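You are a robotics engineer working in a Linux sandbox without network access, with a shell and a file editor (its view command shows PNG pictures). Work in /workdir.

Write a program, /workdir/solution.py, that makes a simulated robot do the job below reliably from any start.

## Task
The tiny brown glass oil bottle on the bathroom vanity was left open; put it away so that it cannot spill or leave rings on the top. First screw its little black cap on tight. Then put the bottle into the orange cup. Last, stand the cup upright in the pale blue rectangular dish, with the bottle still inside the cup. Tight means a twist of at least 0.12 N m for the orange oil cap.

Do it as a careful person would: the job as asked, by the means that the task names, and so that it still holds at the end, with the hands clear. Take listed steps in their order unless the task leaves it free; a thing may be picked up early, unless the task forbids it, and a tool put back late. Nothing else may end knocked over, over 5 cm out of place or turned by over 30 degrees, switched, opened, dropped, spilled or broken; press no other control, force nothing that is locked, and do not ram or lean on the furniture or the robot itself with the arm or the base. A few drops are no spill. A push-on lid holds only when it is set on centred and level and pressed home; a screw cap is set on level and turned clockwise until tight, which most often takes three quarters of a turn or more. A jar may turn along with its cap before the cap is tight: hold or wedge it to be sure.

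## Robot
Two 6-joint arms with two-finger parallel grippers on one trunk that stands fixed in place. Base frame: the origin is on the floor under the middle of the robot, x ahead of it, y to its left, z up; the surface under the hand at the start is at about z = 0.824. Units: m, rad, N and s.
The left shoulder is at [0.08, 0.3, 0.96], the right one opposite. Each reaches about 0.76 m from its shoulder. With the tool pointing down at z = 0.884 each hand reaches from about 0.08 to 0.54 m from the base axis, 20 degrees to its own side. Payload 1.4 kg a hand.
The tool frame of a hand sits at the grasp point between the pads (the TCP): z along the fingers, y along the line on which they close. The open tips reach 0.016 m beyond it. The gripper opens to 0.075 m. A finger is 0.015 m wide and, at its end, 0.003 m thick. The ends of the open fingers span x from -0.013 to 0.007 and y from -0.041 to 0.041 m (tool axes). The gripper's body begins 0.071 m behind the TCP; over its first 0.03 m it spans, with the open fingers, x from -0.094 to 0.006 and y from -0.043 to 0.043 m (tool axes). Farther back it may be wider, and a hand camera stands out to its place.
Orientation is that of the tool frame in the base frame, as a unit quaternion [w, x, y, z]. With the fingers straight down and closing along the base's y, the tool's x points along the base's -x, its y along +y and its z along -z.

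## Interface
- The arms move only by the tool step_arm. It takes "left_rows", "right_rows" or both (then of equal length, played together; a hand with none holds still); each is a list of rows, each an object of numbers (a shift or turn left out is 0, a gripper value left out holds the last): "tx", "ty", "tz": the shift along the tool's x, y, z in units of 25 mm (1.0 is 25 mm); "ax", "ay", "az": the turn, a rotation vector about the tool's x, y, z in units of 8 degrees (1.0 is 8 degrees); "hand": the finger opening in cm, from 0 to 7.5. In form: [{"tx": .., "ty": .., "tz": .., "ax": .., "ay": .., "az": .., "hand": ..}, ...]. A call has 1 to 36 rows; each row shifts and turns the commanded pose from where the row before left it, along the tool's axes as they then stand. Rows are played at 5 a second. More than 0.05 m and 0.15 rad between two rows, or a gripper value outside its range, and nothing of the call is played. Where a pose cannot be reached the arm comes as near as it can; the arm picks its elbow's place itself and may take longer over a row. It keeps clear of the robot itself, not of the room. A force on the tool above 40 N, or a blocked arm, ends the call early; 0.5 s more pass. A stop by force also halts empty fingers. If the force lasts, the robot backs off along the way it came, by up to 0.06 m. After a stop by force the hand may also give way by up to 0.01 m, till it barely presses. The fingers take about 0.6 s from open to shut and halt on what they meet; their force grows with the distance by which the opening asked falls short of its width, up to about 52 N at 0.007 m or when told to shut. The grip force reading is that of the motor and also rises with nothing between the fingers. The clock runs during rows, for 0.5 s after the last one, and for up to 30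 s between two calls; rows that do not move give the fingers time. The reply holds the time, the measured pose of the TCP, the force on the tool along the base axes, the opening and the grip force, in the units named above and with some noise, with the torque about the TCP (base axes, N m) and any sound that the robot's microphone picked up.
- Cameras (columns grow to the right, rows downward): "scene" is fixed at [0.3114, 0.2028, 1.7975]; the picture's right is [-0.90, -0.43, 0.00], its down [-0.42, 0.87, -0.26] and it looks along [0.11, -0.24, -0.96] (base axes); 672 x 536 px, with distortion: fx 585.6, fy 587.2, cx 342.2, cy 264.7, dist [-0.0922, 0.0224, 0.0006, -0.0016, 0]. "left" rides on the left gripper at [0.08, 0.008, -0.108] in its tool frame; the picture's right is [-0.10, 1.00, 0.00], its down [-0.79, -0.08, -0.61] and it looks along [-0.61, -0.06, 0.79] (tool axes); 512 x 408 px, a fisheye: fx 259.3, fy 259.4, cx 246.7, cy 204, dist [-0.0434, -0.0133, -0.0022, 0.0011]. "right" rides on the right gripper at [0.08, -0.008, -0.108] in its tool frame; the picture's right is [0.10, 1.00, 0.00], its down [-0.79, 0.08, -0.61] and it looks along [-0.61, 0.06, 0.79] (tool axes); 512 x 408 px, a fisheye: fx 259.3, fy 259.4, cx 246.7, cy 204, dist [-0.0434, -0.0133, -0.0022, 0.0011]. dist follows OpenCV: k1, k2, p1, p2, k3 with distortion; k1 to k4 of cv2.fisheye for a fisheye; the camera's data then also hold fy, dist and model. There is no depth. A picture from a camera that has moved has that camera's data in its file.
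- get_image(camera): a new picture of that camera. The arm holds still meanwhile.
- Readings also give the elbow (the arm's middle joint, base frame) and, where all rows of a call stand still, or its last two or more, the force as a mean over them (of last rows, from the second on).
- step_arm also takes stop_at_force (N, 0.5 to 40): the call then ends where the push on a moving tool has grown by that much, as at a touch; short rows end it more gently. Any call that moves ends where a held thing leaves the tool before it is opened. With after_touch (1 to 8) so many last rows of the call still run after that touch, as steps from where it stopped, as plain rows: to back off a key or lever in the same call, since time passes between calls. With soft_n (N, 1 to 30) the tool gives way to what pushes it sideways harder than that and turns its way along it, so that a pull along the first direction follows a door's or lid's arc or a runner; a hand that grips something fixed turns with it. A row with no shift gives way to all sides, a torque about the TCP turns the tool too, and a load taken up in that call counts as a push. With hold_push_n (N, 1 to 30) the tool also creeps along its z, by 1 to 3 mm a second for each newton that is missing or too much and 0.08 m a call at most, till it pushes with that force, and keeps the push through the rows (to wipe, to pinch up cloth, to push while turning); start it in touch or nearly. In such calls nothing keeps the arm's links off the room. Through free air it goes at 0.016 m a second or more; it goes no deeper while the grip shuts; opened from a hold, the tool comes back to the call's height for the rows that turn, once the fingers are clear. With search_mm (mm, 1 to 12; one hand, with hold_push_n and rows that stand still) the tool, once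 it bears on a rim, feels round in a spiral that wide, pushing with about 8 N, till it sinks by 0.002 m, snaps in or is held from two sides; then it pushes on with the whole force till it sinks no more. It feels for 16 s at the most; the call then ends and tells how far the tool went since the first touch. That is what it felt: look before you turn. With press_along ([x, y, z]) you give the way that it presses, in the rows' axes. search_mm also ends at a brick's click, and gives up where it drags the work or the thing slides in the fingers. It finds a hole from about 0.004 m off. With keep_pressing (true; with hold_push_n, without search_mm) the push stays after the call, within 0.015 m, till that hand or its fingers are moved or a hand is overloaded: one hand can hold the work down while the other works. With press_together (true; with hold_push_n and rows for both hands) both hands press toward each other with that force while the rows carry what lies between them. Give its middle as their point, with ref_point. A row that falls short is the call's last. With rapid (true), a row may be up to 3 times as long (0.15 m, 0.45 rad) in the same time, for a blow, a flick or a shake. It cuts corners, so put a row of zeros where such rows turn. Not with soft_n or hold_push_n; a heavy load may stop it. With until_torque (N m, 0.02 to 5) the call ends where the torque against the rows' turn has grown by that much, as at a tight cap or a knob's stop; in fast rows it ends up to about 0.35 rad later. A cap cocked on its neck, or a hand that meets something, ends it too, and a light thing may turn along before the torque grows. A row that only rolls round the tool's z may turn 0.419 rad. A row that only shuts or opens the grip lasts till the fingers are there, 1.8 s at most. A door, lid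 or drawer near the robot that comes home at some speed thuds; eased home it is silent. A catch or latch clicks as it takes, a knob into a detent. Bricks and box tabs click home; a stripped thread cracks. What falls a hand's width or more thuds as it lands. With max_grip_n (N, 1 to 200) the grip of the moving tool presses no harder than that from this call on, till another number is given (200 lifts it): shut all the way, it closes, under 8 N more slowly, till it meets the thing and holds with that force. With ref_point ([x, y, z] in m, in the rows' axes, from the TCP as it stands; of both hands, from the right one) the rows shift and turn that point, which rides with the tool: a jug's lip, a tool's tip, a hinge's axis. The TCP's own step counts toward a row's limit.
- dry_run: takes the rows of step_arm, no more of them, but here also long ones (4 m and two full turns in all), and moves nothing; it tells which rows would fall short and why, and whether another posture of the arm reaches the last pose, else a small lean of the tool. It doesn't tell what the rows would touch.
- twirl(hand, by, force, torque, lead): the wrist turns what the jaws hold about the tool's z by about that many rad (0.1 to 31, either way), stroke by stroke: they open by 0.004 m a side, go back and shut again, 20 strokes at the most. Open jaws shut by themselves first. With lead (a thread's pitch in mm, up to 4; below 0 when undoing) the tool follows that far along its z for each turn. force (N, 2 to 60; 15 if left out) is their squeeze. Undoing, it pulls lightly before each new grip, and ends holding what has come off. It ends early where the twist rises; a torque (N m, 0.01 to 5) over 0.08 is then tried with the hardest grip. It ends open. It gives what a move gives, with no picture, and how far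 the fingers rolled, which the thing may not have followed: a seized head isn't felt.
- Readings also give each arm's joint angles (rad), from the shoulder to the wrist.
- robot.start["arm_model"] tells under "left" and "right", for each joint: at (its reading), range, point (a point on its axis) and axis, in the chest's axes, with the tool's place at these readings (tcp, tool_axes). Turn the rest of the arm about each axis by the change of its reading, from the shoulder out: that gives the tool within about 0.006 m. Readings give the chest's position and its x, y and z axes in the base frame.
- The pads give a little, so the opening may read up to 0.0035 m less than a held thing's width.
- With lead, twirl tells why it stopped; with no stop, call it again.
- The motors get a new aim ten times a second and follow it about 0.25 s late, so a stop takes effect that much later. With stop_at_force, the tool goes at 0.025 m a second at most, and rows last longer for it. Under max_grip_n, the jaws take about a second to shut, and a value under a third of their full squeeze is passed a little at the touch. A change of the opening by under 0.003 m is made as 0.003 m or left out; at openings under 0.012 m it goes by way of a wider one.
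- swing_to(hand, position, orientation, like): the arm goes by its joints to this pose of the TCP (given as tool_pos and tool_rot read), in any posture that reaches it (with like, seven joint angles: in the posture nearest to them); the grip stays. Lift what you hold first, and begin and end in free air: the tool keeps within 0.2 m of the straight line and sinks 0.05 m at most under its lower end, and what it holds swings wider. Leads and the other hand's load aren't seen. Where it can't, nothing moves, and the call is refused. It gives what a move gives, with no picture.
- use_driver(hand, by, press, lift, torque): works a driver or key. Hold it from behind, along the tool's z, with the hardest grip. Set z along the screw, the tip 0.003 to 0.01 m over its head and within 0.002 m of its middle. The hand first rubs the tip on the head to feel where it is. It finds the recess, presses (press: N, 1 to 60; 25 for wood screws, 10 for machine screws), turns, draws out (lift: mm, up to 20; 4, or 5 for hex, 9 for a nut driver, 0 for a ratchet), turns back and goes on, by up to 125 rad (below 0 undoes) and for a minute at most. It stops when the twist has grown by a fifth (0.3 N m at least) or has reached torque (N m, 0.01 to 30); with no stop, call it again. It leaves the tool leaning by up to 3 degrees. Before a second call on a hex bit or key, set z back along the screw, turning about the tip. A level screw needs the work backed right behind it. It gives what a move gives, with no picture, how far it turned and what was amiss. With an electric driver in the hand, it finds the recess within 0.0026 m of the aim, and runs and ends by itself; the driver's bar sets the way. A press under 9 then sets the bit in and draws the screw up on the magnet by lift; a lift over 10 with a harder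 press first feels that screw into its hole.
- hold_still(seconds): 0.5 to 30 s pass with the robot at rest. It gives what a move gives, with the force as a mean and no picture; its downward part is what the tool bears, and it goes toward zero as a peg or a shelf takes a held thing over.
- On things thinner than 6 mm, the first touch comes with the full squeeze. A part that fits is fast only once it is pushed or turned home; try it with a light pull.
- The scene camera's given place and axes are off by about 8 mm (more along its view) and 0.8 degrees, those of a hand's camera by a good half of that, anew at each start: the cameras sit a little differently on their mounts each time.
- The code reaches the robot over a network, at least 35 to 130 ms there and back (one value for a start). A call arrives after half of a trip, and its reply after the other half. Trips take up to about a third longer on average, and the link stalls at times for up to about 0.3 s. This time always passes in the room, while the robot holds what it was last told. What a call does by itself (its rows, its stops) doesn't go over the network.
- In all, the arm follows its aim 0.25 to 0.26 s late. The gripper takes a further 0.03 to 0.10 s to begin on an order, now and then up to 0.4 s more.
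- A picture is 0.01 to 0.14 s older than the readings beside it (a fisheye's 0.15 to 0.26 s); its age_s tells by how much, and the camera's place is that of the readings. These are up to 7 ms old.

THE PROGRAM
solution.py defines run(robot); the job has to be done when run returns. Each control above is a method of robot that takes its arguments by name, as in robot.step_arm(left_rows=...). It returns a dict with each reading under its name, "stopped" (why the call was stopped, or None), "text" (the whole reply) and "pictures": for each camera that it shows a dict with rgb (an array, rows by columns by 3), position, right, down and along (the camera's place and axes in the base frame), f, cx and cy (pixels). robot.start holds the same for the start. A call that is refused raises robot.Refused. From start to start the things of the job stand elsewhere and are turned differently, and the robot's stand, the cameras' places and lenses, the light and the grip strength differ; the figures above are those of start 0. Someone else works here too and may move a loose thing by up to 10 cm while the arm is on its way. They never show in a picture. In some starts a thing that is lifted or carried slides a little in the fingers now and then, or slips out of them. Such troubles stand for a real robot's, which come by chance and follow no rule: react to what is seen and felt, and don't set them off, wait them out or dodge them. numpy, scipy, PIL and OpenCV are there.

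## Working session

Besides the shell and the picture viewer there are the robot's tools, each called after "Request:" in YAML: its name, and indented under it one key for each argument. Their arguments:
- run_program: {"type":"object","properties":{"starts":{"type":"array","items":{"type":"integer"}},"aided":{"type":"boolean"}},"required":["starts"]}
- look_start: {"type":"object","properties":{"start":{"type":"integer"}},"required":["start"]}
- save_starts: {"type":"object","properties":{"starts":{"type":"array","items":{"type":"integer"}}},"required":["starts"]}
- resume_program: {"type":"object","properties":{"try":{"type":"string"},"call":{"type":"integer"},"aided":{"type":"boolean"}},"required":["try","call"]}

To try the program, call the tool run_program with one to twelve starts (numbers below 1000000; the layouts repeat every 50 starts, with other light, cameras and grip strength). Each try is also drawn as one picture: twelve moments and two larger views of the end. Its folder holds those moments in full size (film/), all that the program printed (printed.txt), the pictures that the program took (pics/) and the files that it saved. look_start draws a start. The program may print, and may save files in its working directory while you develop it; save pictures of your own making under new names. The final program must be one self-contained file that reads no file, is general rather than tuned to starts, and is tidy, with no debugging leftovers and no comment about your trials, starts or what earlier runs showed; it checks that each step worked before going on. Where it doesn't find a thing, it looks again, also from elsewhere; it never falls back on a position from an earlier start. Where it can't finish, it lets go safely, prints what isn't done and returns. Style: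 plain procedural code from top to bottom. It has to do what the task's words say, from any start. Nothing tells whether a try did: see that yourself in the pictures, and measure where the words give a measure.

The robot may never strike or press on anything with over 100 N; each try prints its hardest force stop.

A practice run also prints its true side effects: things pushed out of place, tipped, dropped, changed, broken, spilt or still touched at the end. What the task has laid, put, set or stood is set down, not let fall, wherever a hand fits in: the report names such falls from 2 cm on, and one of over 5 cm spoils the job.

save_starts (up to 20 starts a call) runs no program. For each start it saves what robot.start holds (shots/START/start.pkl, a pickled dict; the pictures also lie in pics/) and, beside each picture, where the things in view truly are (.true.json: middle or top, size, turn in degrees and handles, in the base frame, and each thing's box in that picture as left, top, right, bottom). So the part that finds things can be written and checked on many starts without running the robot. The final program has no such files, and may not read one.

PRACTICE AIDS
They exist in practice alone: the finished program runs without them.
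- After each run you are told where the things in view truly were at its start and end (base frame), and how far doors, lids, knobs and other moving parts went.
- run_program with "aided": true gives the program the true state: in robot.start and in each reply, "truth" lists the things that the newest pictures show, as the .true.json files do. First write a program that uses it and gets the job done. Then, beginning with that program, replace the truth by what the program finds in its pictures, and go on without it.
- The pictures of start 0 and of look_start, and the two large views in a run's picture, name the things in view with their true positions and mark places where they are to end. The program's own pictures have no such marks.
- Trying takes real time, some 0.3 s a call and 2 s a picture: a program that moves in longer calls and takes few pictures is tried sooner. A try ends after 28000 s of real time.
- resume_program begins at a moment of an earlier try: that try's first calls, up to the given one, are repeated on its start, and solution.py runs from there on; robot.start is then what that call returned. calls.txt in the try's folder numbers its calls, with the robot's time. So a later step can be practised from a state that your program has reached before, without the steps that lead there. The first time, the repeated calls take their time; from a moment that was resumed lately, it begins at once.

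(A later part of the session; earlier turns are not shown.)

```bash
cd /workdir; cat src/a_base.py src/b_see.py
```

```text
"""Cap the oil bottle, put it into the orange cup and stand the cup in the blue dish."""
import functools

import cv2
import numpy as np
from scipy.ndimage import gaussian_filter, map_coordinates
from scipy.spatial import ConvexHull
from scipy.spatial.transform import Rotation

MM = 0.001
DEG = np.pi / 180
UP = np.array([0.0, 0.0, 1.0])
HANDS = ("left", "right")
JOINTS = [0, 1, 3, 4, 5, 6]
TOP = 0.829

S = {}


# ---------------------------------------------------------------- geometry
# A pose is a pair (position, rotation matrix).

def unit(v):
    return v / (np.linalg.norm(v, axis=-1, keepdims=True) + 1e-12)


def turn(v):
    """Rotation matrix of a rotation vector."""
    return cv2.Rodrigues(np.asarray(v, float))[0]


def turn_of(R):
    """Rotation vector of a rotation matrix."""
    return Rotation.from_matrix(R).as_rotvec()


def compose(a, b):
    return a[0] + a[1] @ b[0], a[1] @ b[1]


def inverse(a):
    return -a[1].T @ a[0], a[1].T


def apply(pose, points):
    return points @ pose[1].T + pose[0]


def shifted(pose, by):
    return pose[0] + np.asarray(by, float), pose[1]


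def turned_about(pose, point, vector):
    R = turn(vector)
    return point + R @ (pose[0] - point), R @ pose[1]


def difference(a, b):
    """Shift and turn, in base axes, that lead from pose b to pose a."""
    return np.r_[a[0] - b[0], turn_of(a[1] @ b[1].T)]


def between(a, b, t):
    d = difference(b, a) * t
    return a[0] + d[:3], turn(d[3:]) @ a[1]


def heading(angle):
    return np.array([np.cos(angle), np.sin(angle), 0.0])


def bearing(v):
    return np.arctan2(v[1], v[0])


def tool_at(point, axes, depth):
    """The tool's pose with these axes that has this point between its pads, depth beyond the TCP."""
    return point - axes[:, 2] * depth, axes


def flat_distance(a, b):
    return float(np.linalg.norm((a - b)[:2]))


def leaning(azimuth, tilt):
    """Tool axes with the fingers tilted from straight down toward azimuth, closing level."""
    return turn(UP * azimuth) @ turn([0, -tilt, 0]) @ np.diag([-1.0, 1.0, -1.0])


def azimuth_of(pose):
    return bearing(pose[1][:, 2] - pose[1][:, 0])


def tilt_of(pose):
    return np.arccos(-pose[1][2, 2])


# ---------------------------------------------------------------- shapes
# A shape is a list of convex parts, each given by its corners.

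def lathe(profile):
    a = np.linspace(0, 2 * np.pi, 48, endpoint=False)
    return np.vstack([np.c_[r * np.cos(a), r * np.sin(a), np.full(48, h)] for r, h in profile]) * MM


def slab(levels):
    return np.array([[x, y, z] for xs, ys, z in levels for x in xs for y in ys], float) * MM


SHAPES = {
    "cap": [lathe([(9.1, 0), (9.1, 15.0), (8.3, 15.8)])],
    "bottle": [lathe([(11.8, 0), (13.6, 2), (13.6, 40), (12.4, 42.7), (7, 49.2)]),
               lathe([(6.9, 49), (6.9, 52)]), lathe([(6, 51), (6, 60)])],
    "cup": [lathe([(26.9, 0), (27.8, 1.5), (33.4, 85.1)])],
}
DISH = np.array([65, 45, 20]) * MM
LABEL_TOP = 37 * MM
NECK_TOP = 60 * MM
CAP_SEAT = 50.5 * MM
CUP_FLOOR = 6 * MM
CUP_MOUTH = 31.5 * MM
DISH_FLOOR = 7 * MM
DISH_CELL = 3 * MM


def radius(name):
    return max(part[:, 0].max() for part in S["shape"][name])


def height(name):
    return max(part[:, 2].max() for part in S["shape"][name])


# What a hand's camera sees of a finger's edge: tool x, distance from the pad, tool z.
FINGER_EDGE = np.array([[-39.75, 0, -35.81], [-17.52, 0, -1.12], [-4.15, 0, 14.11], [6.08, 0, 13.99],
                        [6.15, 2.55, 14.84], [7.32, 6.75, -13.87], [8.74, 20.35, -50.32]]) * MM


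def hand_shape(opening):
    """The fingers, the gripper's body, its motors and the camera on its stalk, in tool axes."""
    levels = [((-6, 6.5), 2.6, 15), ((-28, 7.3), 7, -14), ((-47, 8), 17, -38), ((-66, 8), 22, -50), ((-94, 8), 26, -58)]
    parts = [slab([(xs, (side * opening / MM / 2, side * (opening / MM / 2 + thick)), z)
                   for xs, thick, z in levels[i:i + 2]]) for side in (-1, 1) for i in range(4)]
    wide = max(43, opening / MM / 2 + 27)
    boxes = [((-94, 7), (-wide, wide), -57, -72), ((-94, 6), (-43, 43), -72, -88), ((-94, -76), (-20, 20), -88, -110),
             ((-78, -10), (-34, 34), -88, -190), ((-12, 72), (-14, 14), -116, -130), ((69, 101), (-22, 22), -105, -139)]
    return parts + [slab([(xs, ys, near), (xs, ys, far)]) for xs, ys, near, far in boxes]


# ---------------------------------------------------------------- arms

def read_pose(hand):
    w, x, y, z = S["now"][hand + "_tool_rot"]
    return np.array(S["now"][hand + "_tool_pos"]), Rotation.from_quat([x, y, z, w]).as_matrix()


def read_joints(hand):
    return np.array(S["now"][hand + "_joint angles"])[JOINTS]


def opening(hand):
    return S["now"][hand + "_width"]


def load_arm(start, hand):
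    model = start["arm_model"][hand]
    chest = np.array(start["chest position"]), np.array(start["chest axes"]).T
    axes = Rotation.from_matrix(np.array(model["tool_axes"]).T).as_matrix()
    return {"at": np.array(model["at"])[JOINTS], "range": np.array(model["range"])[JOINTS],
            "points": apply(chest, np.array(model["point"])[JOINTS]),
            "axes": unit(np.array(model["axis"])[JOINTS]) @ chest[1].T,
            "tool": compose(chest, (np.array(model["tcp"]), axes))}


def chain(hand, q):
    """The tool's pose at joint angles q, with a point on each joint's axis and that axis."""
    arm = S["arm"][hand]
    frame, points, axes = (np.zeros(3), np.eye(3)), [], []
    for point, axis, angle in zip(arm["points"], arm["axes"], q - arm["at"]):
        points.append(apply(frame, point))
        axes.append(frame[1] @ axis)
        frame = turned_about(frame, points[-1], axes[-1] * angle)
    return compose(frame, arm["tool"]), np.array(points), np.array(axes)


def solve_joints(hand, pose, q=None):
    """Joint angles that give this pose with the elbow up, or None."""
    arm = S["arm"][hand]
    low, high = arm["range"][:, 0] - 0.1, arm["range"][:, 1] + 0.1
    low[2] = 0.25
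    q = arm["at"] if q is None else q
    for _ in range(25):
        tool, points, axes = chain(hand, q)
        error = difference(pose, tool) * [1, 1, 1, 0.2, 0.2, 0.2]
        if np.linalg.norm(error) < 2e-5:
            return q
        J = np.vstack([np.cross(axes, tool[0] - points).T, 0.2 * axes.T])
        step = J.T @ np.linalg.solve(J @ J.T + 1e-5 * np.eye(6), error)
        q, before = np.clip(q + step * min(1, 0.5 / np.abs(step).max()), low, high), q
        if np.abs(q - before).max() < 1e-5:
            break
    return None


def reachable(hand, pose):
    """Whether the arm takes this true pose with some room left in every joint, and its wrist clear of the chest."""
    q = solve_joints(hand, pose)
    if q is None:
        return False
    q, limits = q - value(("zero", hand)), S["arm"][hand]["range"]
    wrist = chain(hand, q)[1][3]
    if wrist[0] < 0.188 and wrist[2] < 1.02:
        return False
    return bool(np.all(q > limits[:, 0] + 0.08) and np.all(q < limits[:, 1] - 0.08) and q[2] > 0.45)


def shoulder(hand):
    return S["arm"][hand]["points"][0]


# ---------------------------------------------------------------- belief
# One Gaussian holds what is unknown: how the joints and cameras differ from their readings,
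# and where the things are. A thing's pose is kept in the base frame or in the hand that holds it.

def add_unknown(name, spread, mean=0.0):
    n, k = len(S["x"]), len(spread)
    S["slot"][name] = slice(n, n + k)
    S["x"] = np.r_[S["x"], np.zeros(k) + mean]
    S["P"] = np.pad(S["P"], (0, k))
    S["P"][n:, n:] = np.diag(np.square(spread))


def reset_unknown(name, mean, spread):
    s = S["slot"][name]
    S["x"][s] = mean
    S["P"][s, :] = S["P"][:, s] = 0
    S["P"][s, s] = np.diag(np.square(spread))


def loosen(name, spread):
    s = S["slot"][name]
    S["P"][s, s] += np.diag(np.square(spread))


def value(name, x=None):
    return (S["x"] if x is None else x)[S["slot"][name]]


PLAY = np.array([0.13, 0.08, 0.1, 0.12, 0.14, 0.14]) * DEG
BACKLASH = np.array([0.18, 0.0, 0.04, 0.08, 0.1, 0.05]) * DEG


def posture(hand, q, side):
    """What the errors of an arm depend on: its joints' axes, their load and the side of their play."""
    tool, points, axes = chain(hand, q)
    weights = [(points[2], 2, 15.0), (points[3], 3, 10.0), ((points[5] + tool[0]) / 2, 6, 10.0)]
    load = sum(weight * (np.cross(at - points, -UP) * axes).sum(1) * (np.arange(6) < last)
               for at, last, weight in weights)
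    return {"q": q, "points": points, "axes": axes, "load": load, "side": side}


def joint_errors(hand, stance, x=None):
    sag = np.r_[0, value(("sag", hand), x), 0, 0] * (stance["load"] - [0, 6, 3.5, 0.4, 0, 0])
    return value(("zero", hand), x) + value(("play", hand), x) + sag - BACKLASH * stance["side"]


def note_posture(hand):
    """Follows the joints: each one that has moved has a new place within its play."""
    q, old = read_joints(hand), S["stance"][hand]
    moved = q - old["q"]
    keep = np.exp(-np.maximum(np.abs(moved) - 0.001, 0) / 0.03)
    s = S["slot"]["play", hand]
    S["x"][s] *= keep
    S["P"][s, :] *= keep[:, None]
    S["P"][:, s] *= keep
    loosen(("play", hand), PLAY * np.sqrt(1 - keep ** 2))
    S["stance"][hand] = posture(hand, q, np.clip(old["side"] + moved / 0.004, -1, 1))


def tool_pose(hand, x=None, read=None):
    """Where the tool truly is."""
    stance = S["stance"][hand]
    pose = read or S["read"][hand]
    for point, axis, error in list(zip(stance["points"], stance["axes"], joint_errors(hand, stance, x)))[::-1]:
        pose = turned_about(pose, point, axis * error)
    return pose


def as_read(hand, pose):
    """The reading that the tool will have when it truly is at this pose."""
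    q = solve_joints(hand, pose, S["stance"][hand]["q"])
    stance = S["stance"][hand] if q is None else posture(hand, q, S["stance"][hand]["side"])
    for point, axis, error in list(zip(stance["points"], stance["axes"], joint_errors(hand, stance)))[::-1]:
        pose = turned_about(pose, point, -axis * error)
    return pose


def local_pose(name, x=None):
    v = value(name, x)
    return v[:3].copy(), turn(v[3:]) @ S["axes"][name]


def thing_pose(name, x=None):
    holder = S["holder"][name]
    return compose(tool_pose(holder, x), local_pose(name, x)) if holder else local_pose(name, x)


def place_of(name):
    return thing_pose(name)[0]


def slopes(pose_at):
    """How a pose shifts and turns with each unknown."""
    x, (p, R) = S["x"], pose_at(S["x"])
    J = np.zeros((6, len(x)))
    for i, step in enumerate(np.eye(len(x)) * 1e-6):
        p2, R2 = pose_at(x + step)
        M = R2 @ R.T
        J[:, i] = np.r_[p2 - p, M[2, 1], M[0, 2], M[1, 0]] / 1e-6
    return J


def hand_over(name, holder):
    """From now on the thing rides with this hand (None: it stays where it is)."""
    def local(x):
        pose = thing_pose(name, x)
        return compose(inverse(tool_pose(holder, x)), pose) if holder else pose
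    s, (p, R) = S["slot"][name], local(S["x"])
    F = np.eye(len(S["x"]))
    F[s] = slopes(local)
    S["P"] = F @ S["P"] @ F.T
    S["x"][s], S["axes"][name], S["holder"][name] = np.r_[p, 0, 0, 0], R, holder
    loosen(name, [1e-4] * 6)


def stand_at(name, place, spread, floor=TOP):
    """Believes the thing to stand upright at about this place."""
    S["holder"][name], S["axes"][name] = None, np.eye(3)
    reset_unknown(name, [place[0], place[1], floor, 0, 0, 0],
                  [spread, spread, 0.2 * MM if floor == TOP else 2 * MM] + [0.1 * DEG] * 3)
    S["known"].add(name)


def lay_at(name, pose):
    """Believes the thing to lie on its side at about this pose."""
    S["holder"][name], S["axes"][name] = None, pose[1]
    reset_unknown(name, [*pose[0], 0, 0, 0], [0.03, 0.03, 1.5 * MM, 3 * DEG, 3 * DEG, 10 * DEG])
    S["known"].add(name)


def lean_of(name):
    return np.arccos(np.clip(thing_pose(name)[1][2, 2], -1, 1))


def learn(J, error, spread):
    """Takes in a linear measurement of the unknowns."""
    gain = S["P"] @ J.T @ np.linalg.inv(J @ S["P"] @ J.T + np.diag(np.square(spread)))
    S["x"] = S["x"] + gain @ error
    S["P"] = S["P"] - gain @ J @ S["P"]
    S["P"] = (S["P"] + S["P"].T) / 2


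def begin(robot):
    start = robot.start
    S.clear()
    S.update(robot=robot, now=start, x=np.zeros(0), P=np.zeros((0, 0)), slot={}, axes={}, holder={},
             known=set(), arm={}, stance={}, read={}, aim={}, mount={}, white={}, rays={}, vanity=None, dish=None,
             shape=dict(SHAPES), loose=set(SHAPES), grip={}, taken_from={}, done=set(), turned=0.0)
    for hand in HANDS:
        S["arm"][hand] = load_arm(start, hand)
        S["stance"][hand] = posture(hand, read_joints(hand), np.zeros(6))
        S["read"][hand] = S["aim"][hand] = read_pose(hand)
        S["mount"][hand] = compose(inverse(read_pose(hand)), stated_pose(start["pictures"][hand]))
        add_unknown(("zero", hand), np.array([0.6, 0.8, 1.2, 1.5, 1.8, 2.0]) * DEG)
        add_unknown(("sag", hand), np.array([0.08, 0.15, 0.3]) * DEG, np.array([0.02, 0.2, 0.2]) * DEG)
        add_unknown(("play", hand), PLAY)
        add_unknown(("camera", hand), [4 * MM, 4 * MM, 8 * MM] + [0.35 * DEG] * 3)
    add_unknown(("camera", "scene"), [7 * MM, 7 * MM, 14 * MM] + [0.7 * DEG] * 3)
    for name in SHAPES:
        add_unknown(name, [1.0] * 6)
        S["holder"][name], S["axes"][name] = None, np.eye(3)


# ---------------------------------------------------------------- cameras

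def stated_pose(picture):
    axes = np.array([picture["right"], picture["down"], picture["along"]]).T
    return np.array(picture["position"]), Rotation.from_matrix(axes).as_matrix()


def camera_pose(view, x=None):
    name = view["camera"]
    v = value(("camera", name), x)
    pose = compose(tool_pose(name, x), S["mount"][name]) if name in HANDS else stated_pose(view)
    return compose(pose, (v[:3], turn(v[3:])))


def bend(angle, k):
    a2 = angle * angle
    return angle * (1 + a2 * (k[0] + a2 * (k[1] + a2 * (k[2] + a2 * k[3]))))


def project(view, camera, points):
    """Pixels of points given in the frame in which the camera has this pose."""
    v, k = (points - camera[0]) @ camera[1], view["dist"]
    if view["model"] == "fisheye":
        r = np.hypot(v[..., 0], v[..., 1]) + 1e-12
        scale = bend(np.minimum(np.arctan2(r, v[..., 2]), 1.7), k) / r
        u, w = v[..., 0] * scale, v[..., 1] * scale
    else:
        depth = np.maximum(v[..., 2], 0.02)
        a, b = v[..., 0] / depth, v[..., 1] / depth
        r2 = np.minimum(a * a + b * b, 1.5)
        scale = 1 + r2 * (k[0] + r2 * (k[1] + r2 * k[4]))
        u = a * scale + 2 * k[2] * a * b + k[3] * (r2 + 2 * a * a)
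        w = b * scale + k[2] * (r2 + 2 * b * b) + 2 * k[3] * a * b
    return np.stack([view["f"] * u + view["cx"], view["fy"] * w + view["cy"]], -1)


def fisheye_rays(view):
    """The line of sight of each pixel, in the camera's axes."""
    if view["camera"] not in S["rays"]:
        rows, columns = np.indices(view["lit"].shape)
        u, w = (columns - view["cx"]) / view["f"], (rows - view["cy"]) / view["fy"]
< truncated lines 425-538 >
    if holder and name != "cup" and (holder != view["camera"] or S["grip"][holder] is GRIPS["body"]):
        low, high = S["grip"][holder]["bare"]
        bare = (points[:, 2] > low) & (points[:, 2] < high)
        if bare.sum() > 4:
            points, ways = points[bare], ways[bare]
    keep = slice(None, None, max(1, len(points) // most))
    trust = np.where((points[:, 2] < LABEL_TOP) & (name == "bottle"), 0.2, 1.0)
    return points[keep], ways[keep], trust[keep]


def paint(view, camera, parts):
    mask = np.zeros(view["lit"].shape, np.uint8)
    for part in parts:
        if ((part - camera[0]) @ camera[1][:, 2]).max() > 0.01:
            pixels = project(view, camera, part_outline(part, camera[0], 0.02)[0])
            cv2.fillPoly(mask, [np.round(np.clip(pixels, -2000, 2000)).astype(np.int32)], 1)
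    return mask


def grown(mask, by):
    return cv2.dilate(mask, cv2.getStructuringElement(cv2.MORPH_ELLIPSE, (2 * by + 1, 2 * by + 1))) > 0


def covered(view, name, x):
    """The pixels where the hands hide this thing, or the vanity's edge does for a camera that hangs below it."""
    camera, mask = camera_pose(view, x), ~view["lit"]
    for hand in HANDS:
        own = hand == view["camera"]
        if own or hand != S["holder"].get(name) or name == "cup" or view["camera"] == "scene":
            parts = hand_shape(opening(hand))[:10 if own else None]
            mask = mask | grown(paint(view, compose(inverse(tool_pose(hand, x)), camera), parts), 2 if own else 4)
        if view["camera"] == "scene":
            joints = S["stance"][hand]["points"]
            block = slab([((-45, 45), (-45, 45), z) for z in (-45, 45)])
            mask = mask | (paint(view, camera, [np.vstack([a + block, b + block]) for a, b in zip(joints, joints[1:])]) > 0)
    below = TOP + 4 * MM - camera[0][2]
    if below > 0:
        eye, axes = compose(inverse(S["vanity"]), camera)
        rays = fisheye_rays(view) @ axes.T
        crossing = eye[:2] + rays[..., :2] * below / np.maximum(rays[..., 2:], 1e-3)
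        mask = mask | (rays[..., 2] < 0) | (crossing.min(-1) > -4 * MM)
    return mask


def clear_pixels(view, name, x=None):
    """Where the outline of this thing, or of the fingers, can show."""
    camera = camera_pose(view, x)
    hidden = ~view["lit"] if name == "fingers" else covered(view, name, x)
    for other in S["known"] - {name}:
        pose = thing_pose(other, x)
        if other == "cup" and name in S["known"]:
            place = thing_pose(name, x)[0]
            if flat_distance(place, camera[0]) < flat_distance(pose[0], camera[0]) - radius("cup"):
                continue
        hidden = hidden | grown(paint(view, compose(inverse(pose), camera), S["shape"][other]), 2)
    return (~hidden).astype(np.uint8)


def seen_from(view, name, x=None):
    """The camera's pose in the frame of a thing, or in that of its own tool for the fingers."""
    frame = tool_pose(view["camera"], x) if name == "fingers" else thing_pose(name, x)
    return compose(inverse(frame), camera_pose(view, x))


def pixel_slopes(view, camera, points):
    """How the pixels of these points move as the camera shifts and turns."""
    pixels = project(view, camera, points)
    return np.stack([(project(view, (camera[0] + e[:3], turn(e[3:]) @ camera[1]), points) - pixels) / 1e-6
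                     for e in np.eye(6) * 1e-6], -1)


def outline_score(view, name, pixels, normals, trust, clear, least_visible=0.3):
    """The share of the visible outline that the picture bears out."""
    gap = normals * (2.5 if name == "cup" else 1.8)
    weight = sample(clear, pixels) * trust
    fits = contrast(name, sample(view["colour"], pixels - gap), sample(view["colour"], pixels + gap))
    return (fits * weight).sum(-1) / np.maximum(weight.sum(-1), least_visible * trust.sum())


def find_edges(view, name, pixels, normals, reach):
    """How far along each normal the thing's edge lies, and how sure that is."""
    steps = np.arange(-reach - 2, reach + 2.01, 0.5)
    along = pixels[:, None] + normals[:, None] * steps[:, None]
    raw, colour = sample(view["raw"], along), sample(view["colour"], along)
    slope = np.linalg.norm(raw[:, 2:] - raw[:, :-2], axis=2)
    fits = contrast(name, colour[:, :-8], colour[:, 8:])
    best = np.argmax(slope[:, 3:-3] * fits * np.exp(-0.5 * (steps[4:-4] / reach) ** 2), axis=1)
    rows = np.arange(len(best))
    near = best[:, None] + np.arange(7)
    peak = slope[rows, best + 3]
    weights = np.maximum(slope[rows[:, None], near] - 0.3 * peak[:, None], 0) + 1e-9
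    return (weights * steps[near + 1]).sum(1) / weights.sum(1), fits[rows, best] * ramp(peak, 4, 25)


def rough_match(view, name, J, x, P):
    """Slides the outline over the picture, as far as it is in doubt, and pulls x to the best fit."""
    camera, clear = seen_from(view, name, x), clear_pixels(view, name, x)
    points, ways, trust = outline_of(view, name, camera, 60)
    pixels, normals = pixels_and_normals(view, camera, points, ways)
    moves = pixel_slopes(view, camera, points) @ J
    middle = pixels - pixels.mean(0)
    H = np.vstack([moves.mean(0), np.einsum("ij,ijk->k", middle, moves) / (middle ** 2).sum()])
    spread = np.sqrt(np.diag(H @ P @ H.T))
    size = np.sqrt((middle ** 2).sum(1).mean())
    spans = np.minimum(3.5 * spread * [1, 1, size] + [3, 3, 0], [60, 60, 0.25 * size])
    grids = [np.arange(-(span // 1.5), span // 1.5 + 1) * 1.5 for span in spans]
    tries = np.stack(np.meshgrid(*grids), -1).reshape(-1, 3) / [1, 1, size]
    scores = np.concatenate([outline_score(view, name, pixels + part[:, None, :2] + middle * part[:, None, 2:],
                                           normals, trust, clear)
                             for part in np.array_split(tries, len(tries) // 3000 + 1)])
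    scores -= 0.006 * ((tries / (spread + [1, 1, 1 / size])) ** 2).sum(1)
    if scores.max() < 0.25:
        return x, P
    gain = P @ H.T @ np.linalg.inv(H @ P @ H.T + np.diag([1.0, 1.0, 2 / size ** 2]))
    return x + gain @ tries[np.argmax(scores)], P - gain @ H @ P


def fit_outlines(view, names, J):
    """The belief that best explains the edges of these things; how well each fits, and how much of it shows."""
    x, P, n = S["x"], S["P"], len(S["x"])
    for name in names:
        x, P = rough_match(view, name, J[name], x, P)
    slack = np.tile([0.25, 0.2, 0.2] if view["camera"] in HANDS else [0.6, 1.0, 1.0], len(names))
    prior = np.diag(np.r_[np.zeros(n), slack ** -2.0])
    prior[:n, :n] = np.linalg.inv(S["P"])
    state, mean = np.r_[x, 0 * slack], np.r_[S["x"], 0 * slack]
    for reach in (4, 3, 2, 2):
        rows, offsets, weights, shares = [], [], [], []
        for i, name in enumerate(names):
            camera = seen_from(view, name, state[:n])
            points, ways, trust = outline_of(view, name, camera)
            pixels, normals = pixels_and_normals(view, camera, points, ways)
            visible = trust * sample(clear_pixels(view, name, state[:n]), pixels)
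            offset, sure = find_edges(view, name, pixels, normals, reach)
            A = np.zeros((len(points), len(state)))
            A[:, :n] = np.einsum("ij,ijk->ik", normals, pixel_slopes(view, camera, points)) @ J[name]
            A[:, n + 3 * i:n + 3 * i + 3] = np.c_[np.ones(len(points)), normals]
            rows.append(A)
            offsets.append(offset - A[:, n:] @ state[n:])
            weights.append(visible * sure ** 2 * min(0.5, 40 / len(points)) / 0.35 ** 2)
            shares.append((visible / trust.sum(), sure))
        A, offset, weight = np.vstack(rows), np.concatenate(offsets), np.concatenate(weights)
        step = np.zeros(len(state))
        for tolerance in (0.6, 0.4, 0.3, 0.3, 0.3):
            w = weight / (1 + ((offset - A @ step) / (tolerance * reach)) ** 2) ** 2
            information = prior + A.T @ (A * w[:, None])
            step = np.linalg.solve(information, A.T @ (w * offset) - prior @ (state - mean))
        state = state + step
    fits = {}
    for name, A, offset, (visible, sure) in zip(names, rows, offsets, shares):
        good = visible * (sure > 0.3) * (np.abs(offset - A @ step) < 1.0)
        fits[name] = good.sum() / (visible.sum() + 1e-9), visible.sum()
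    return state[:n], np.linalg.inv(information)[:n, :n], fits


LEAST_FIT = {"fingers": 0.3, "cup": 0.5, "bottle": 0.4, "cap": 0.55}


def share_in_view(view, name):
    camera = seen_from(view, name)
    points, _, trust = outline_of(view, name, camera)
    return np.average(sample(clear_pixels(view, name), project(view, camera, points)), weights=trust)


def study(view):
    """Corrects the belief by one picture. For each thing in view it tells whether it is where it was thought."""
    names = ["fingers"] if view["camera"] in HANDS else []
    names += [name for name in ("cup", "bottle", "cap") if name in S["known"] and share_in_view(view, name) > 0.25]
    J = {name: slopes(lambda x: seen_from(view, name, x)) for name in names}
    found = {}
    while names:
        x, P, fits = fit_outlines(view, names, J)
        worst = min(names, key=lambda name: fits[name][0] / LEAST_FIT[name] * (fits[name][1] > 0.2))
        if fits[worst][0] >= LEAST_FIT[worst] and fits[worst][1] > 0.2:
            S["x"], S["P"] = x, (P + P.T) / 2
            break
        if fits[worst][1] > 0.2:
            found[worst] = False
        names.remove(worst)
    found.update({name: True for name in names})
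    return found


# ---------------------------------------------------------------- finding things
# The vanity's frame lies on its near right corner, with x into the top and y along the front edge.

def grid(xs, ys, z=0.0):
    x, y = np.meshgrid(xs, ys, indexing="ij")
    return np.stack([x, y, np.full_like(x, z)], -1)


def best_edge(view, origin, angles, offsets, span):
    """The straight line, given by its normal's bearing and its offset, with the bright top on its far side."""
    level = np.log(view["colour"].max(-1) + 10)
    bright, best = np.percentile(level, 90), (-1, 0, 0)
    for angle in angles:
        frame = origin, turn(UP * angle)
        seen = sample(level, project(view, camera_pose(view), apply(frame, grid(offsets, span))))
        step = (seen[4:] - seen[:-4]) * (seen[:-4] > 0)
        scores = (np.sqrt(ramp(step, 0.1, 1.0)) * ramp(seen[4:], bright - 0.45, bright - 0.25)).mean(1)
        best = max(best, (scores.max(), angle, offsets[2 + np.argmax(scores)]))
    return best


def find_vanity(view):
    """Finds the two edges that face the robot: the front one, which runs off to the left, and the right one."""
    ahead = np.array([0.5, 0, TOP])
    offsets, span = np.arange(-0.35, 0.15, 0.003), np.arange(-0.3, 0.3, 0.005)
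    _, angle, _ = best_edge(view, ahead, np.arange(-80, 5, 1.5) * DEG, offsets, span)
    _, angle, offset = best_edge(view, ahead, angle + np.arange(-1.5, 1.6, 0.25) * DEG, offsets, span)
    front = ahead + heading(angle) * offset
    _, side, offset = best_edge(view, front, [angle + np.pi / 2], np.arange(-0.5, 0.1, 0.003), np.arange(-0.3, 0, 0.005))
    S["vanity"] = front + heading(side) * offset, turn(UP * angle)


def on_ledge(points):
    """Whether these points lie over the part of the top that runs round the front and right of the basin."""
    x, y, _ = np.moveaxis(apply(inverse(S["vanity"]), points), -1, 0)
    return (x > 0) & (y > 0) & (y < 0.65) & (x < np.where(y < 0.14, 0.34, 0.16))


def search(view, name, rests, near=None):
    """How well the outline of this thing fits the picture at best, and where on the top, in one of these poses of rest."""
    camera, clear = camera_pose(view), clear_pixels(view, name)
    hints = grown((likeness(name, view["colour"]) > 0.4) * clear, 12 if name == "cup" else 3)
    offsets = grid(np.arange(-14, 15, 2), np.arange(-14, 15, 2)).reshape(-1, 3) * MM @ S["vanity"][1].T
    cells = apply(S["vanity"], grid(np.arange(0.015, 0.25, 0.03), np.arange(0.015, 0.65, 0.03))).reshape(-1, 3)
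    if near is not None:
        cells = cells[np.linalg.norm(cells - near, axis=1) < 0.14]
    best = 0.0, None
    for pose in (shifted(rest, cell) for cell in cells[on_ledge(cells)] for rest in rests):
        if sample(hints, project(view, camera, apply(pose, UP * 0.7 * height(name)) + offsets)).any():
            eye = compose(inverse(pose), camera)
            points, ways, trust = outline_of(view, name, eye, 40)
            pixels, normals = pixels_and_normals(view, eye, points + (offsets @ pose[1])[:, None], ways)
            scores = outline_score(view, name, pixels, normals, trust, clear, 0.65)
            if scores.max() > best[0]:
                best = scores.max(), shifted(pose, offsets[np.argmax(scores)])
    return best


def find_thing(view, name, near):
    """The pose in which the picture shows this thing, or None. The capped bottle may also have fallen over."""
    score, pose = search(view, name, [(0 * UP, np.eye(3))], near)
    if name == "bottle" and "cap on" in S["done"] and score < 0.85:
        lying = [(UP * radius(name) - heading(angle) * 0.7 * height(name), turn(UP * angle) @ turn([0, np.pi / 2, 0]))
                 for angle in np.arange(0, 360, 15) * DEG]
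        other_score, other = search(view, name, lying, near)
        if other_score > score + 0.1:
            score, pose = other_score, other
    return pose if score > 0.6 else None


def dish_scores(view, points, angles):
    """How well a rectangle of the dish's size, at each of these points and turns, covers the blue patch."""
    pixels = project(view, camera_pose(view), points + UP * 0.8 * DISH[2])
    clear = sample(clear_pixels(view, "dish"), pixels).astype(np.float32)
    blue = (clear * likeness("dish", sample(view["colour"], pixels))).astype(np.float32)
    scores = []
    for angle in angles:
        beyond = (np.abs(grid(*[np.arange(-32, 33) * DISH_CELL] * 2) @ turn(UP * angle))[..., :2] - DISH[:2]).max(-1)
        inside = ramp(-beyond, -DISH_CELL / 2, DISH_CELL / 2)
        rim = (1 - inside) * (beyond < 12 * MM)
        visible = cv2.filter2D(clear, -1, inside / inside.sum())
        scores.append(cv2.filter2D(blue, -1, (inside - rim) / inside.sum()) + 0.5 * (1 - visible))
    return np.array(scores)


def find_dish(view):
    """Keeps the dish where it was thought while that fits the picture. Tells whether it was found elsewhere."""
    points = apply(S["vanity"], grid(np.arange(-0.1, 0.45, DISH_CELL), np.arange(-0.1, 0.7, DISH_CELL)))
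    angles = np.arange(0, np.pi, 5 * DEG)
    scores = dish_scores(view, points, angles) * on_ledge(points)
    best = np.unravel_index(np.argmax(scores), scores.shape)
    if S["dish"]:
        steps = np.arange(-36, 37) * DISH_CELL
        if dish_scores(view, apply(S["dish"], grid(steps, steps)), [0])[0, 35:38, 35:38].max() > scores[best] - 0.05:
            return False
    if scores[best] < 0.6:
        return False
    S["dish"] = points[best[1:]], S["vanity"][1] @ turn(UP * angles[best[0]])
    return True
```

```bash
cd /workdir; sed -n 375,383p src/a_base.py; sed -n 1,112p src/b_see.py
```

```text
        add_unknown(("sag", hand), np.array([0.08, 0.15, 0.3]) * DEG, np.array([0.02, 0.2, 0.2]) * DEG)
        add_unknown(("play", hand), PLAY)
        add_unknown(("camera", hand), [4 * MM, 4 * MM, 8 * MM] + [0.35 * DEG] * 3)
    add_unknown(("camera", "scene"), [7 * MM, 7 * MM, 14 * MM] + [0.7 * DEG] * 3)
    for name in SHAPES:
        add_unknown(name, [1.0] * 6)
        S["holder"][name], S["axes"][name] = None, np.eye(3)


# ---------------------------------------------------------------- cameras

def stated_pose(picture):
    axes = np.array([picture["right"], picture["down"], picture["along"]]).T
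    return np.array(picture["position"]), Rotation.from_matrix(axes).as_matrix()


def camera_pose(view, x=None):
    name = view["camera"]
    v = value(("camera", name), x)
    pose = compose(tool_pose(name, x), S["mount"][name]) if name in HANDS else stated_pose(view)
    return compose(pose, (v[:3], turn(v[3:])))


def bend(angle, k):
    a2 = angle * angle
    return angle * (1 + a2 * (k[0] + a2 * (k[1] + a2 * (k[2] + a2 * k[3]))))


def project(view, camera, points):
    """Pixels of points given in the frame in which the camera has this pose."""
    v, k = (points - camera[0]) @ camera[1], view["dist"]
    if view["model"] == "fisheye":
        r = np.hypot(v[..., 0], v[..., 1]) + 1e-12
        scale = bend(np.minimum(np.arctan2(r, v[..., 2]), 1.7), k) / r
        u, w = v[..., 0] * scale, v[..., 1] * scale
    else:
        depth = np.maximum(v[..., 2], 0.02)
        a, b = v[..., 0] / depth, v[..., 1] / depth
        r2 = np.minimum(a * a + b * b, 1.5)
        scale = 1 + r2 * (k[0] + r2 * (k[1] + r2 * k[4]))
        u = a * scale + 2 * k[2] * a * b + k[3] * (r2 + 2 * a * a)
        w = b * scale + k[2] * (r2 + 2 * b * b) + 2 * k[3] * a * b
    return np.stack([view["f"] * u + view["cx"], view["fy"] * w + view["cy"]], -1)


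def fisheye_rays(view):
    """The line of sight of each pixel, in the camera's axes."""
    if view["camera"] not in S["rays"]:
        rows, columns = np.indices(view["lit"].shape)
        u, w = (columns - view["cx"]) / view["f"], (rows - view["cy"]) / view["fy"]
        r, angles = np.hypot(u, w) + 1e-9, np.linspace(0, 1.5, 100)
        angle = np.interp(r, bend(angles, view["dist"]), angles)
        S["rays"][view["camera"]] = np.stack([u / r * np.sin(angle), w / r * np.sin(angle), np.cos(angle)], -1)
    return S["rays"][view["camera"]]


def take_view(camera):
    """A new picture, with its colours set against those of the vanity's top."""
    view = dict(S["robot"].get_image(camera=camera)["pictures"][camera], camera=camera)
    if camera in HANDS:
        S["read"][camera] = compose(stated_pose(view), inverse(S["mount"][camera]))
    view["raw"] = np.asarray(view["rgb"], np.float32)
    view["lit"] = cv2.erode((cv2.blur(view["raw"].max(2), (5, 5)) > 4).astype(np.uint8), np.ones((7, 7), np.uint8),
                            borderType=cv2.BORDER_CONSTANT, borderValue=0) > 0
    if camera not in S["white"]:
        S["white"][camera] = top_colour(view)
    view["colour"] = cv2.GaussianBlur(view["raw"], (0, 0), 0.6) / S["white"][camera]
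    return view


def top_colour(view):
    """The tint of the bright, warm pixels, which are mostly the vanity's top."""
    pixels = cv2.blur(view["raw"], (5, 5))[::3, ::3].reshape(-1, 3)
    pixels = pixels[(pixels.max(1) < 250) & (pixels[:, 0] > 1.04 * pixels[:, 2])]
    level = pixels.mean(1)
    colour = np.median(pixels[level > np.percentile(level, 80)], axis=0)
    return colour / colour.mean()


def sample(image, pixels):
    at = [pixels[..., 1], pixels[..., 0]]
    if image.ndim == 2:
        return map_coordinates(image, at, order=0)
    return np.stack([map_coordinates(image[..., c], at, order=1, mode="nearest") for c in range(3)], -1)


def ramp(v, low, high):
    return np.clip((v - low) / (high - low), 0, 1)


def likeness(name, colour):
    """How much a colour looks like that of this thing, from 0 to 1."""
    logs = np.log(colour + 10)
    red, yellow, level = logs[..., 0] - logs[..., 1], logs[..., 1] - logs[..., 2], colour.max(-1)
    if name == "cup":
        return ramp(red, 0.15, 0.3) * ramp(yellow, 0.2, 0.4) * ramp(level, 35, 65)
    if name == "dish":
        return ramp(-red, 0.03, 0.08) * ramp(-red - yellow, 0.08, 0.16) * ramp(level, 30, 60)
    if name == "bottle":
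        return ramp(-level, -150, -110) * ramp(red, -0.1, 0.05)
    return ramp(-level, -180, -140) * ramp(-red, -0.35, -0.15)


def contrast(name, inside, outside):
    """How much these colours on either side of an edge look like the outline of this thing."""
    darker = np.log(outside.max(-1) + 10) - np.log(inside.max(-1) + 10)
    if name == "cup":
        shaded = ramp(np.log((inside[..., 0] + 10) / (inside[..., 1] + 10)), 0.1, 0.25) * ramp(darker, 0.5, 0.9)
        return np.maximum(likeness(name, inside), shaded) * (1 - likeness(name, outside))
    return likeness(name, inside) * ramp(darker, 0.15, 0.5)


# ---------------------------------------------------------------- outlines

def part_outline(corners, eye, step):
    """Points round the outline of a convex part seen from eye, and the way it runs at each."""
    forward = unit(corners.mean(0) - eye)
    across = unit(np.cross(forward, np.eye(3)[np.argmin(np.abs(forward))]))
    v = (corners - eye) @ np.array([across, np.cross(forward, across), forward]).T
    flat = v[:, :2] / np.maximum(v[:, 2:], 0.05 * np.linalg.norm(v, axis=1, keepdims=True))
    order = cv2.convexHull((flat * 1000).astype(np.float32), clockwise=False, returnPoints=False)[:, 0]
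```

```bash
cd /workdir; cat src/c_move.py src/d_look.py
```

```text
# ---------------------------------------------------------------- moving

class Trouble(Exception):
    """A step did not go as planned."""


def take_reply(reply):
    S["now"] = reply
    for hand in HANDS:
        S["read"][hand] = read_pose(hand)
        note_posture(hand)
    return reply


def play(hand, rows, **options):
    """Plays these rows. Tells why they ended early, if they did."""
    for i in range(0, len(rows), 36):
        reply = take_reply(S["robot"].step_arm(**{hand + "_rows": rows[i:i + 36]}, **options))
        if reply["stopped"] or "out of reach" in reply["text"]:
            S["aim"][hand] = read_pose(hand)
            return reply["stopped"] or "out of reach"
    return None


def command(hand, aims, step=0.025, swing=0.12, **options):
    """Leads the commanded pose through these aims, by so much a row at the most."""
    rows, start = [], S["aim"][hand]
    for aim in aims:
        d = difference(aim, start)
        n = int(max(np.linalg.norm(d[:3]) / step, np.linalg.norm(d[3:]) / swing)) + 1
        for i in range(n):
            R = between(start, aim, i / n)[1]
            numbers = np.r_[d[:3] @ R / 0.025, d[3:] @ R / (8 * DEG)] / n
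            rows.append(dict(zip(("tx", "ty", "tz", "ax", "ay", "az"), map(float, numbers))))
        start = aim
    S["aim"][hand] = start
    return play(hand, rows, **options)


def go(hand, *poses, **options):
    """Moves the tool through these true poses."""
    stop = command(hand, [as_read(hand, pose) for pose in poses], **options)
    if stop:
        raise Trouble(f"the {hand} hand was stopped on its way ({stop})")


TREMOR = np.array([16, 28, -28, 28, 28, 14]) * 1e-3
STIFFNESS = np.array([80.0, 80.0, 80.0, 10.0, 10.0, 10.0])


def joint_effects(hand):
    """How the tool shifts and turns with each joint."""
    tool, points, axes = chain(hand, read_joints(hand))
    return np.vstack([np.cross(axes, tool[0] - points).T, axes.T])


def ease(hand, shift, twist=0 * UP):
    """Shifts and turns the command with a fading tremor, which frees the joints from their friction."""
    tremor, rows = joint_effects(hand) @ TREMOR, np.clip(np.linalg.norm(twist) / 0.025, 5, 12)
    start, aims = S["aim"][hand], []
    for i in range(1, 15):
        d = np.r_[shift, twist] * min(1, i / rows) + tremor * (1 - i / 14) * (-1) ** i
        aims.append((start[0] + d[:3], turn(d[3:]) @ start[1]))
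    stop = command(hand, aims, step=0.048, swing=0.148)
    S["stance"][hand]["side"] = np.zeros(6)
    if stop:
        raise Trouble(f"the {hand} hand was stopped ({stop})")


def ease_to(hand, pose, press=0.0):
    """Eases the tool toward this true pose, at which it is to press down with so many newtons."""
    S["stance"][hand]["side"], J = np.zeros(6), joint_effects(hand)
    error = difference(as_read(hand, pose), S["aim"][hand]) - press * J @ (J[2] / STIFFNESS)
    ease(hand, error[:3], error[3:])


def settle(hand, pose, within=1.2 * MM, tries=4):
    """Eases the tool on through free air until it truly is at this pose."""
    pushed = np.zeros(3)
    for _ in range(tries):
        error = difference(pose, tool_pose(hand))
        if np.linalg.norm(error[:3] * [1, 1, 0.6]) < within and np.linalg.norm(error[3:]) < 1.2 * DEG:
            break
        ease_to(hand, pose)
        pushed += S["aim"][hand][0] - read_pose(hand)[0]
        if np.linalg.norm(pushed) > 0.022:
            raise Trouble(f"the {hand} hand is held up by something")
        S["aim"][hand] = between(S["aim"][hand], read_pose(hand), 0.7)


def come_to_rest(hand):
    for _ in range(5):
        before = read_joints(hand)
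        play(hand, [{}])
        if np.abs(read_joints(hand) - before).max() < 0.004:
            break


def set_fingers(hand, width, force=None):
    options = {} if force is None else {"max_grip_n": force}
    play(hand, [{"hand": float(np.clip(width, 0, 0.075) * 100)}, {}, {}], **options)


# ---------------------------------------------------------------- keeping clear

def spread_over(part, spacing):
    """A lattice of points through a part that has eight corners."""
    block = part.reshape(2, 2, 2, 3)
    for axis in range(3):
        low, high = block.take([0], axis), block.take([1], axis)
        steps = np.linspace(0, 1, int(np.linalg.norm(high - low, axis=-1).max() / spacing) + 2)
        block = np.concatenate([low + (high - low) * t for t in steps], axis)
    return block


@functools.lru_cache
def hand_model(width_mm):
    """Points that fill the hand at this opening, points along its edges and its parts' faces, in tool axes."""
    parts, edges = hand_shape(width_mm * MM), []
    for part in parts:
        block = spread_over(part, 0.005)
        ends = sum((i == 0) | (i == i.max()) for i in np.indices(block.shape[:3]))
        edges.append(block[ends > 1])
    return {"fill": np.vstack([spread_over(part, 0.012).reshape(-1, 3) for part in parts]), "edges": np.vstack(edges),
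            "faces": np.array([ConvexHull(part).equations for part in parts])}


def least_gap(beyond):
    """The least distance to a convex body, given how far each point lies beyond each of its faces."""
    return (np.linalg.norm(np.maximum(beyond, 0), axis=1) + np.minimum(beyond.max(1), 0)).min()


def gaps_to_things(points, ignore=()):
    """How near these points come to the cap, the bottle, the cup and the dish."""
    gaps = np.ones(4)
    for i, name in enumerate(SHAPES):
        if name in S["known"] and name not in ignore:
            v = points - place_of(name)
            gaps[i] = least_gap(np.c_[np.hypot(v[:, 0], v[:, 1]) - radius(name), v[:, 2] - height(name)])
    if S["dish"] and "dish" not in ignore:
        gaps[3] = least_gap(np.abs(apply(inverse(S["dish"]), points)) - DISH)
    return gaps


def gap_between_hands(first, second):
    """The distance between two hands, each given by its pose and opening."""
    gaps = [0.05]
    for (pose, width), (other, other_width) in ((first, second), (second, first)):
        points = apply(compose(inverse(other), pose), hand_model(round(width / MM))["edges"])
        points = points[(np.abs(points - [0, 0, -0.09]) < [0.14, 0.1, 0.14]).all(1)]
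        if len(points):
            faces = hand_model(round(other_width / MM))["faces"]
            gaps.append((faces[..., :3] @ points.T + faces[..., 3:]).max(1).min())
    return min(gaps)


def clearances(hand, pose, width, ignore=(), partner=None):
    """How near the hand, at this pose and opening, and its load come to the things, the vanity and the other hand."""
    fill, other = hand_model(round(width / MM))["fill"], HANDS[hand == "left"]
    held = [name for name in S["holder"] if S["holder"][name] == hand]
    load = [apply(local_pose(name), S["shape"][name][0][::2]) for name in held]
    behind_tips = apply(compose(inverse(S["vanity"]), pose), fill[fill[:, 2] < -0.02])
    return np.r_[gaps_to_things(apply(pose, np.vstack([fill, *load])), [*ignore, *held]),
                 least_gap(behind_tips * [-1, -1, 1]),
                 gap_between_hands((pose, width), partner or (tool_pose(other), opening(other)))]


MARGINS = np.array([16, 22, 22, 12, 12, 18]) * MM


def passable(hand, path, care):
    """Whether the hand can follow this path and keep its distance; near the ends it may stay as close as it is there."""
    width = opening(hand)
    ends = [(pose, clearances(hand, pose, width) - 2 * MM) for pose in (path[0], path[-1])]
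    if not all(reachable(hand, pose) for pose in path[1:-1]):
        return False
    for a, b in zip(path, path[1:]):
        d = difference(b, a)
        n = int(max(np.linalg.norm(d[:3]) / 0.015, np.linalg.norm(d[3:]) / 0.12)) + 1
        for i in range(1, n + 1):
            pose, needed, nearest = between(a, b, i / n), care * MARGINS, 1.0
            for end, gaps in ends:
                away = np.linalg.norm(difference(pose, end) * [1, 1, 0, 0.12, 0.12, 0.12])
                needed = np.minimum(needed, gaps + 0.2 * care * max(0, away - 0.05))
                nearest = min(nearest, away + abs(pose[0][2] - end[0][2]))
            if np.any(clearances(hand, pose, width) < needed) or i % 2 and nearest > 0.02 and not reachable(hand, pose):
                return False
    return True


def parked(hand):
    side = 1 if hand == "left" else -1
    return np.array([0.29 + 0.04 * side, 0.29 * side, TOP + 0.16]), leaning(-side * 10 * DEG, 20 * DEG)


def plain_paths(hand, start, goal, least):
    """Ways that go up, across and down, the low ones first."""
    aside = parked(hand)[0], leaning(azimuth_of(parked(hand)), tilt_of(start))
    paths = []
    for via in ([], [aside if hand in S["grip"] else parked(hand)]):
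        for level in [least] + [level for level in (0.07, 0.1, 0.13, 0.16, 0.2) if level > least]:
            over_start, over_goal = ([shifted(pose, UP * (TOP + level - pose[0][2]))] if pose[0][2] < TOP + level else []
                                     for pose in (start, goal))
            paths.append([start, *over_start, *via, *over_goal, goal])
    return paths


def detours(start, goal):
    """Ways through two poses picked by chance, ever farther off the straight line."""
    chance = np.random.default_rng(0)
    return [[start, *[shifted(between(start, goal, t), chance.uniform([-1, -1, 0], [0.5, 1, 1.2]) * reach)
                      for t in (chance.uniform(0, 0.3), chance.uniform(0.6, 1))], goal]
            for reach in np.linspace(0.04, 0.16, 120)]


def travel(hand, goal, least=0.0, **options):
    """Moves the hand to goal by a free way, if it can with its TCP at least so high over the top in between."""
    start = tool_pose(hand)
    plain, others = plain_paths(hand, start, goal, least), detours(start, goal)
    for paths, care in ((plain, 1.0), (plain, 0.7), (others, 0.8), (plain + others, 0.4)):
        for path in paths:
            if passable(hand, path, care):
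                return go(hand, *path[1:], **options)
    raise Trouble(f"the {hand} hand has no free way")


# ---------------------------------------------------------------- looking

def look(camera):
    """Corrects the belief by a new picture and seeks what is missing.

    Gives the things that it shows in their places, and those that it shows to have been moved.
    """
    if camera in HANDS:
        come_to_rest(camera)
    view = take_view(camera)
    found, moved = study(view), set()
    for name in ("cup", "bottle", "cap"):
        if name in S["loose"] and not found.get(name) and (name in found or name not in S["known"]):
            old = place_of(name) if name in S["known"] else None
            S["known"].discard(name)
            pose = find_thing(view, name, old) if name != "cap" or "bottle" in S["known"] else None
            if pose and (old is None or flat_distance(pose[0], old) > 4 * MM):
                if pose[1][2, 2] > 0.5:
                    stand_at(name, pose[0], 0.03)
                else:
                    lay_at(name, pose)
                found[name] = refine(view, name)
                moved.add(name)
            elif old is not None:
                S["known"].add(name)
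    if camera == "scene" and find_dish(view):
        moved.add("dish")
    return {name for name in found if found[name]}, moved


def refine(view, name):
    """Fits one newly found thing to the picture."""
    x, P, fits = fit_outlines(view, [name], {name: slopes(lambda x: seen_from(view, name, x))})
    if fits[name][0] < LEAST_FIT[name]:
        S["known"].discard(name)
        return False
    S["x"], S["P"] = x, (P + P.T) / 2
    return True


def view_from(hand, target, swing, tilt, distance):
    """Looks at a point with a hand's camera, from so far round from the line to the shoulder."""
    axes = leaning(bearing(target - shoulder(hand)) + swing * DEG, tilt * DEG)
    sight = axes @ turn([0, -0.4, 0]) @ UP
    for extra in (0, 0.03, 0.06, 0.1):
        pose = target - sight * (distance + extra) - axes @ S["mount"][hand][0], axes
        if reachable(hand, pose) and clearances(hand, pose, opening(hand)).min() > 0.035 and pose[0][2] > TOP + 0.08:
            travel(hand, pose)
            return look(hand)[0]
    return set()


def park(hand):
    if np.linalg.norm(tool_pose(hand)[0] - parked(hand)[0]) > 0.02:
        travel(hand, parked(hand))


def locate(*names):
    """Makes sure that these things are found, looking from above and then along the top with the hands."""
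    free = [hand for hand in HANDS if hand not in S["holder"].values()]
    for hand in free:
        park(hand)
    S["known"] -= S["loose"].intersection(names) - look("scene")[0]
    for hand, along, swing, tilt in [("left", 0.45, 0, 25), ("left", 0.2, 0, 25), ("right", 0.12, 0, 20),
                                     ("left", 0.45, -25, 45), ("left", 0.25, 25, 45), ("right", 0.25, -20, 45)]:
        if hand in free and not S["known"].issuperset(names):
            view_from(hand, apply(S["vanity"], np.array([0.06, along, 0.02])), swing, tilt, 0.28)
            park(hand)
    for name in names:
        if name not in S["known"]:
            raise Trouble(f"the {name} is not to be seen on the top")


def survey():
    """Finds the things and looks at them from several sides, which also shows how far the arms are off."""
    for hand in HANDS:
        go(hand, shifted(tool_pose(hand), UP * max(0, TOP + 0.15 - tool_pose(hand)[0][2])), parked(hand))
    find_vanity(take_view("scene"))
    locate("cup", "bottle")
    for hand, views in (("left", [("cup", 0, 25, 0.25), ("bottle", -8, 20, 0.24), ("cup", -15, 50, 0.24)]),
                        ("right", [("bottle", 0, 15, 0.22), ("bottle", -20, 40, 0.24), ("bottle", 8, 45, 0.2)])):
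        for name, swing, tilt, distance in views:
            if name in S["known"]:
                view_from(hand, place_of(name) + UP * 0.03, swing, tilt, distance)
        park(hand)
    view = take_view("scene")
    find_vanity(view)
    S["dish"] = None
    find_dish(view)
    S["done"].add("things found")
```

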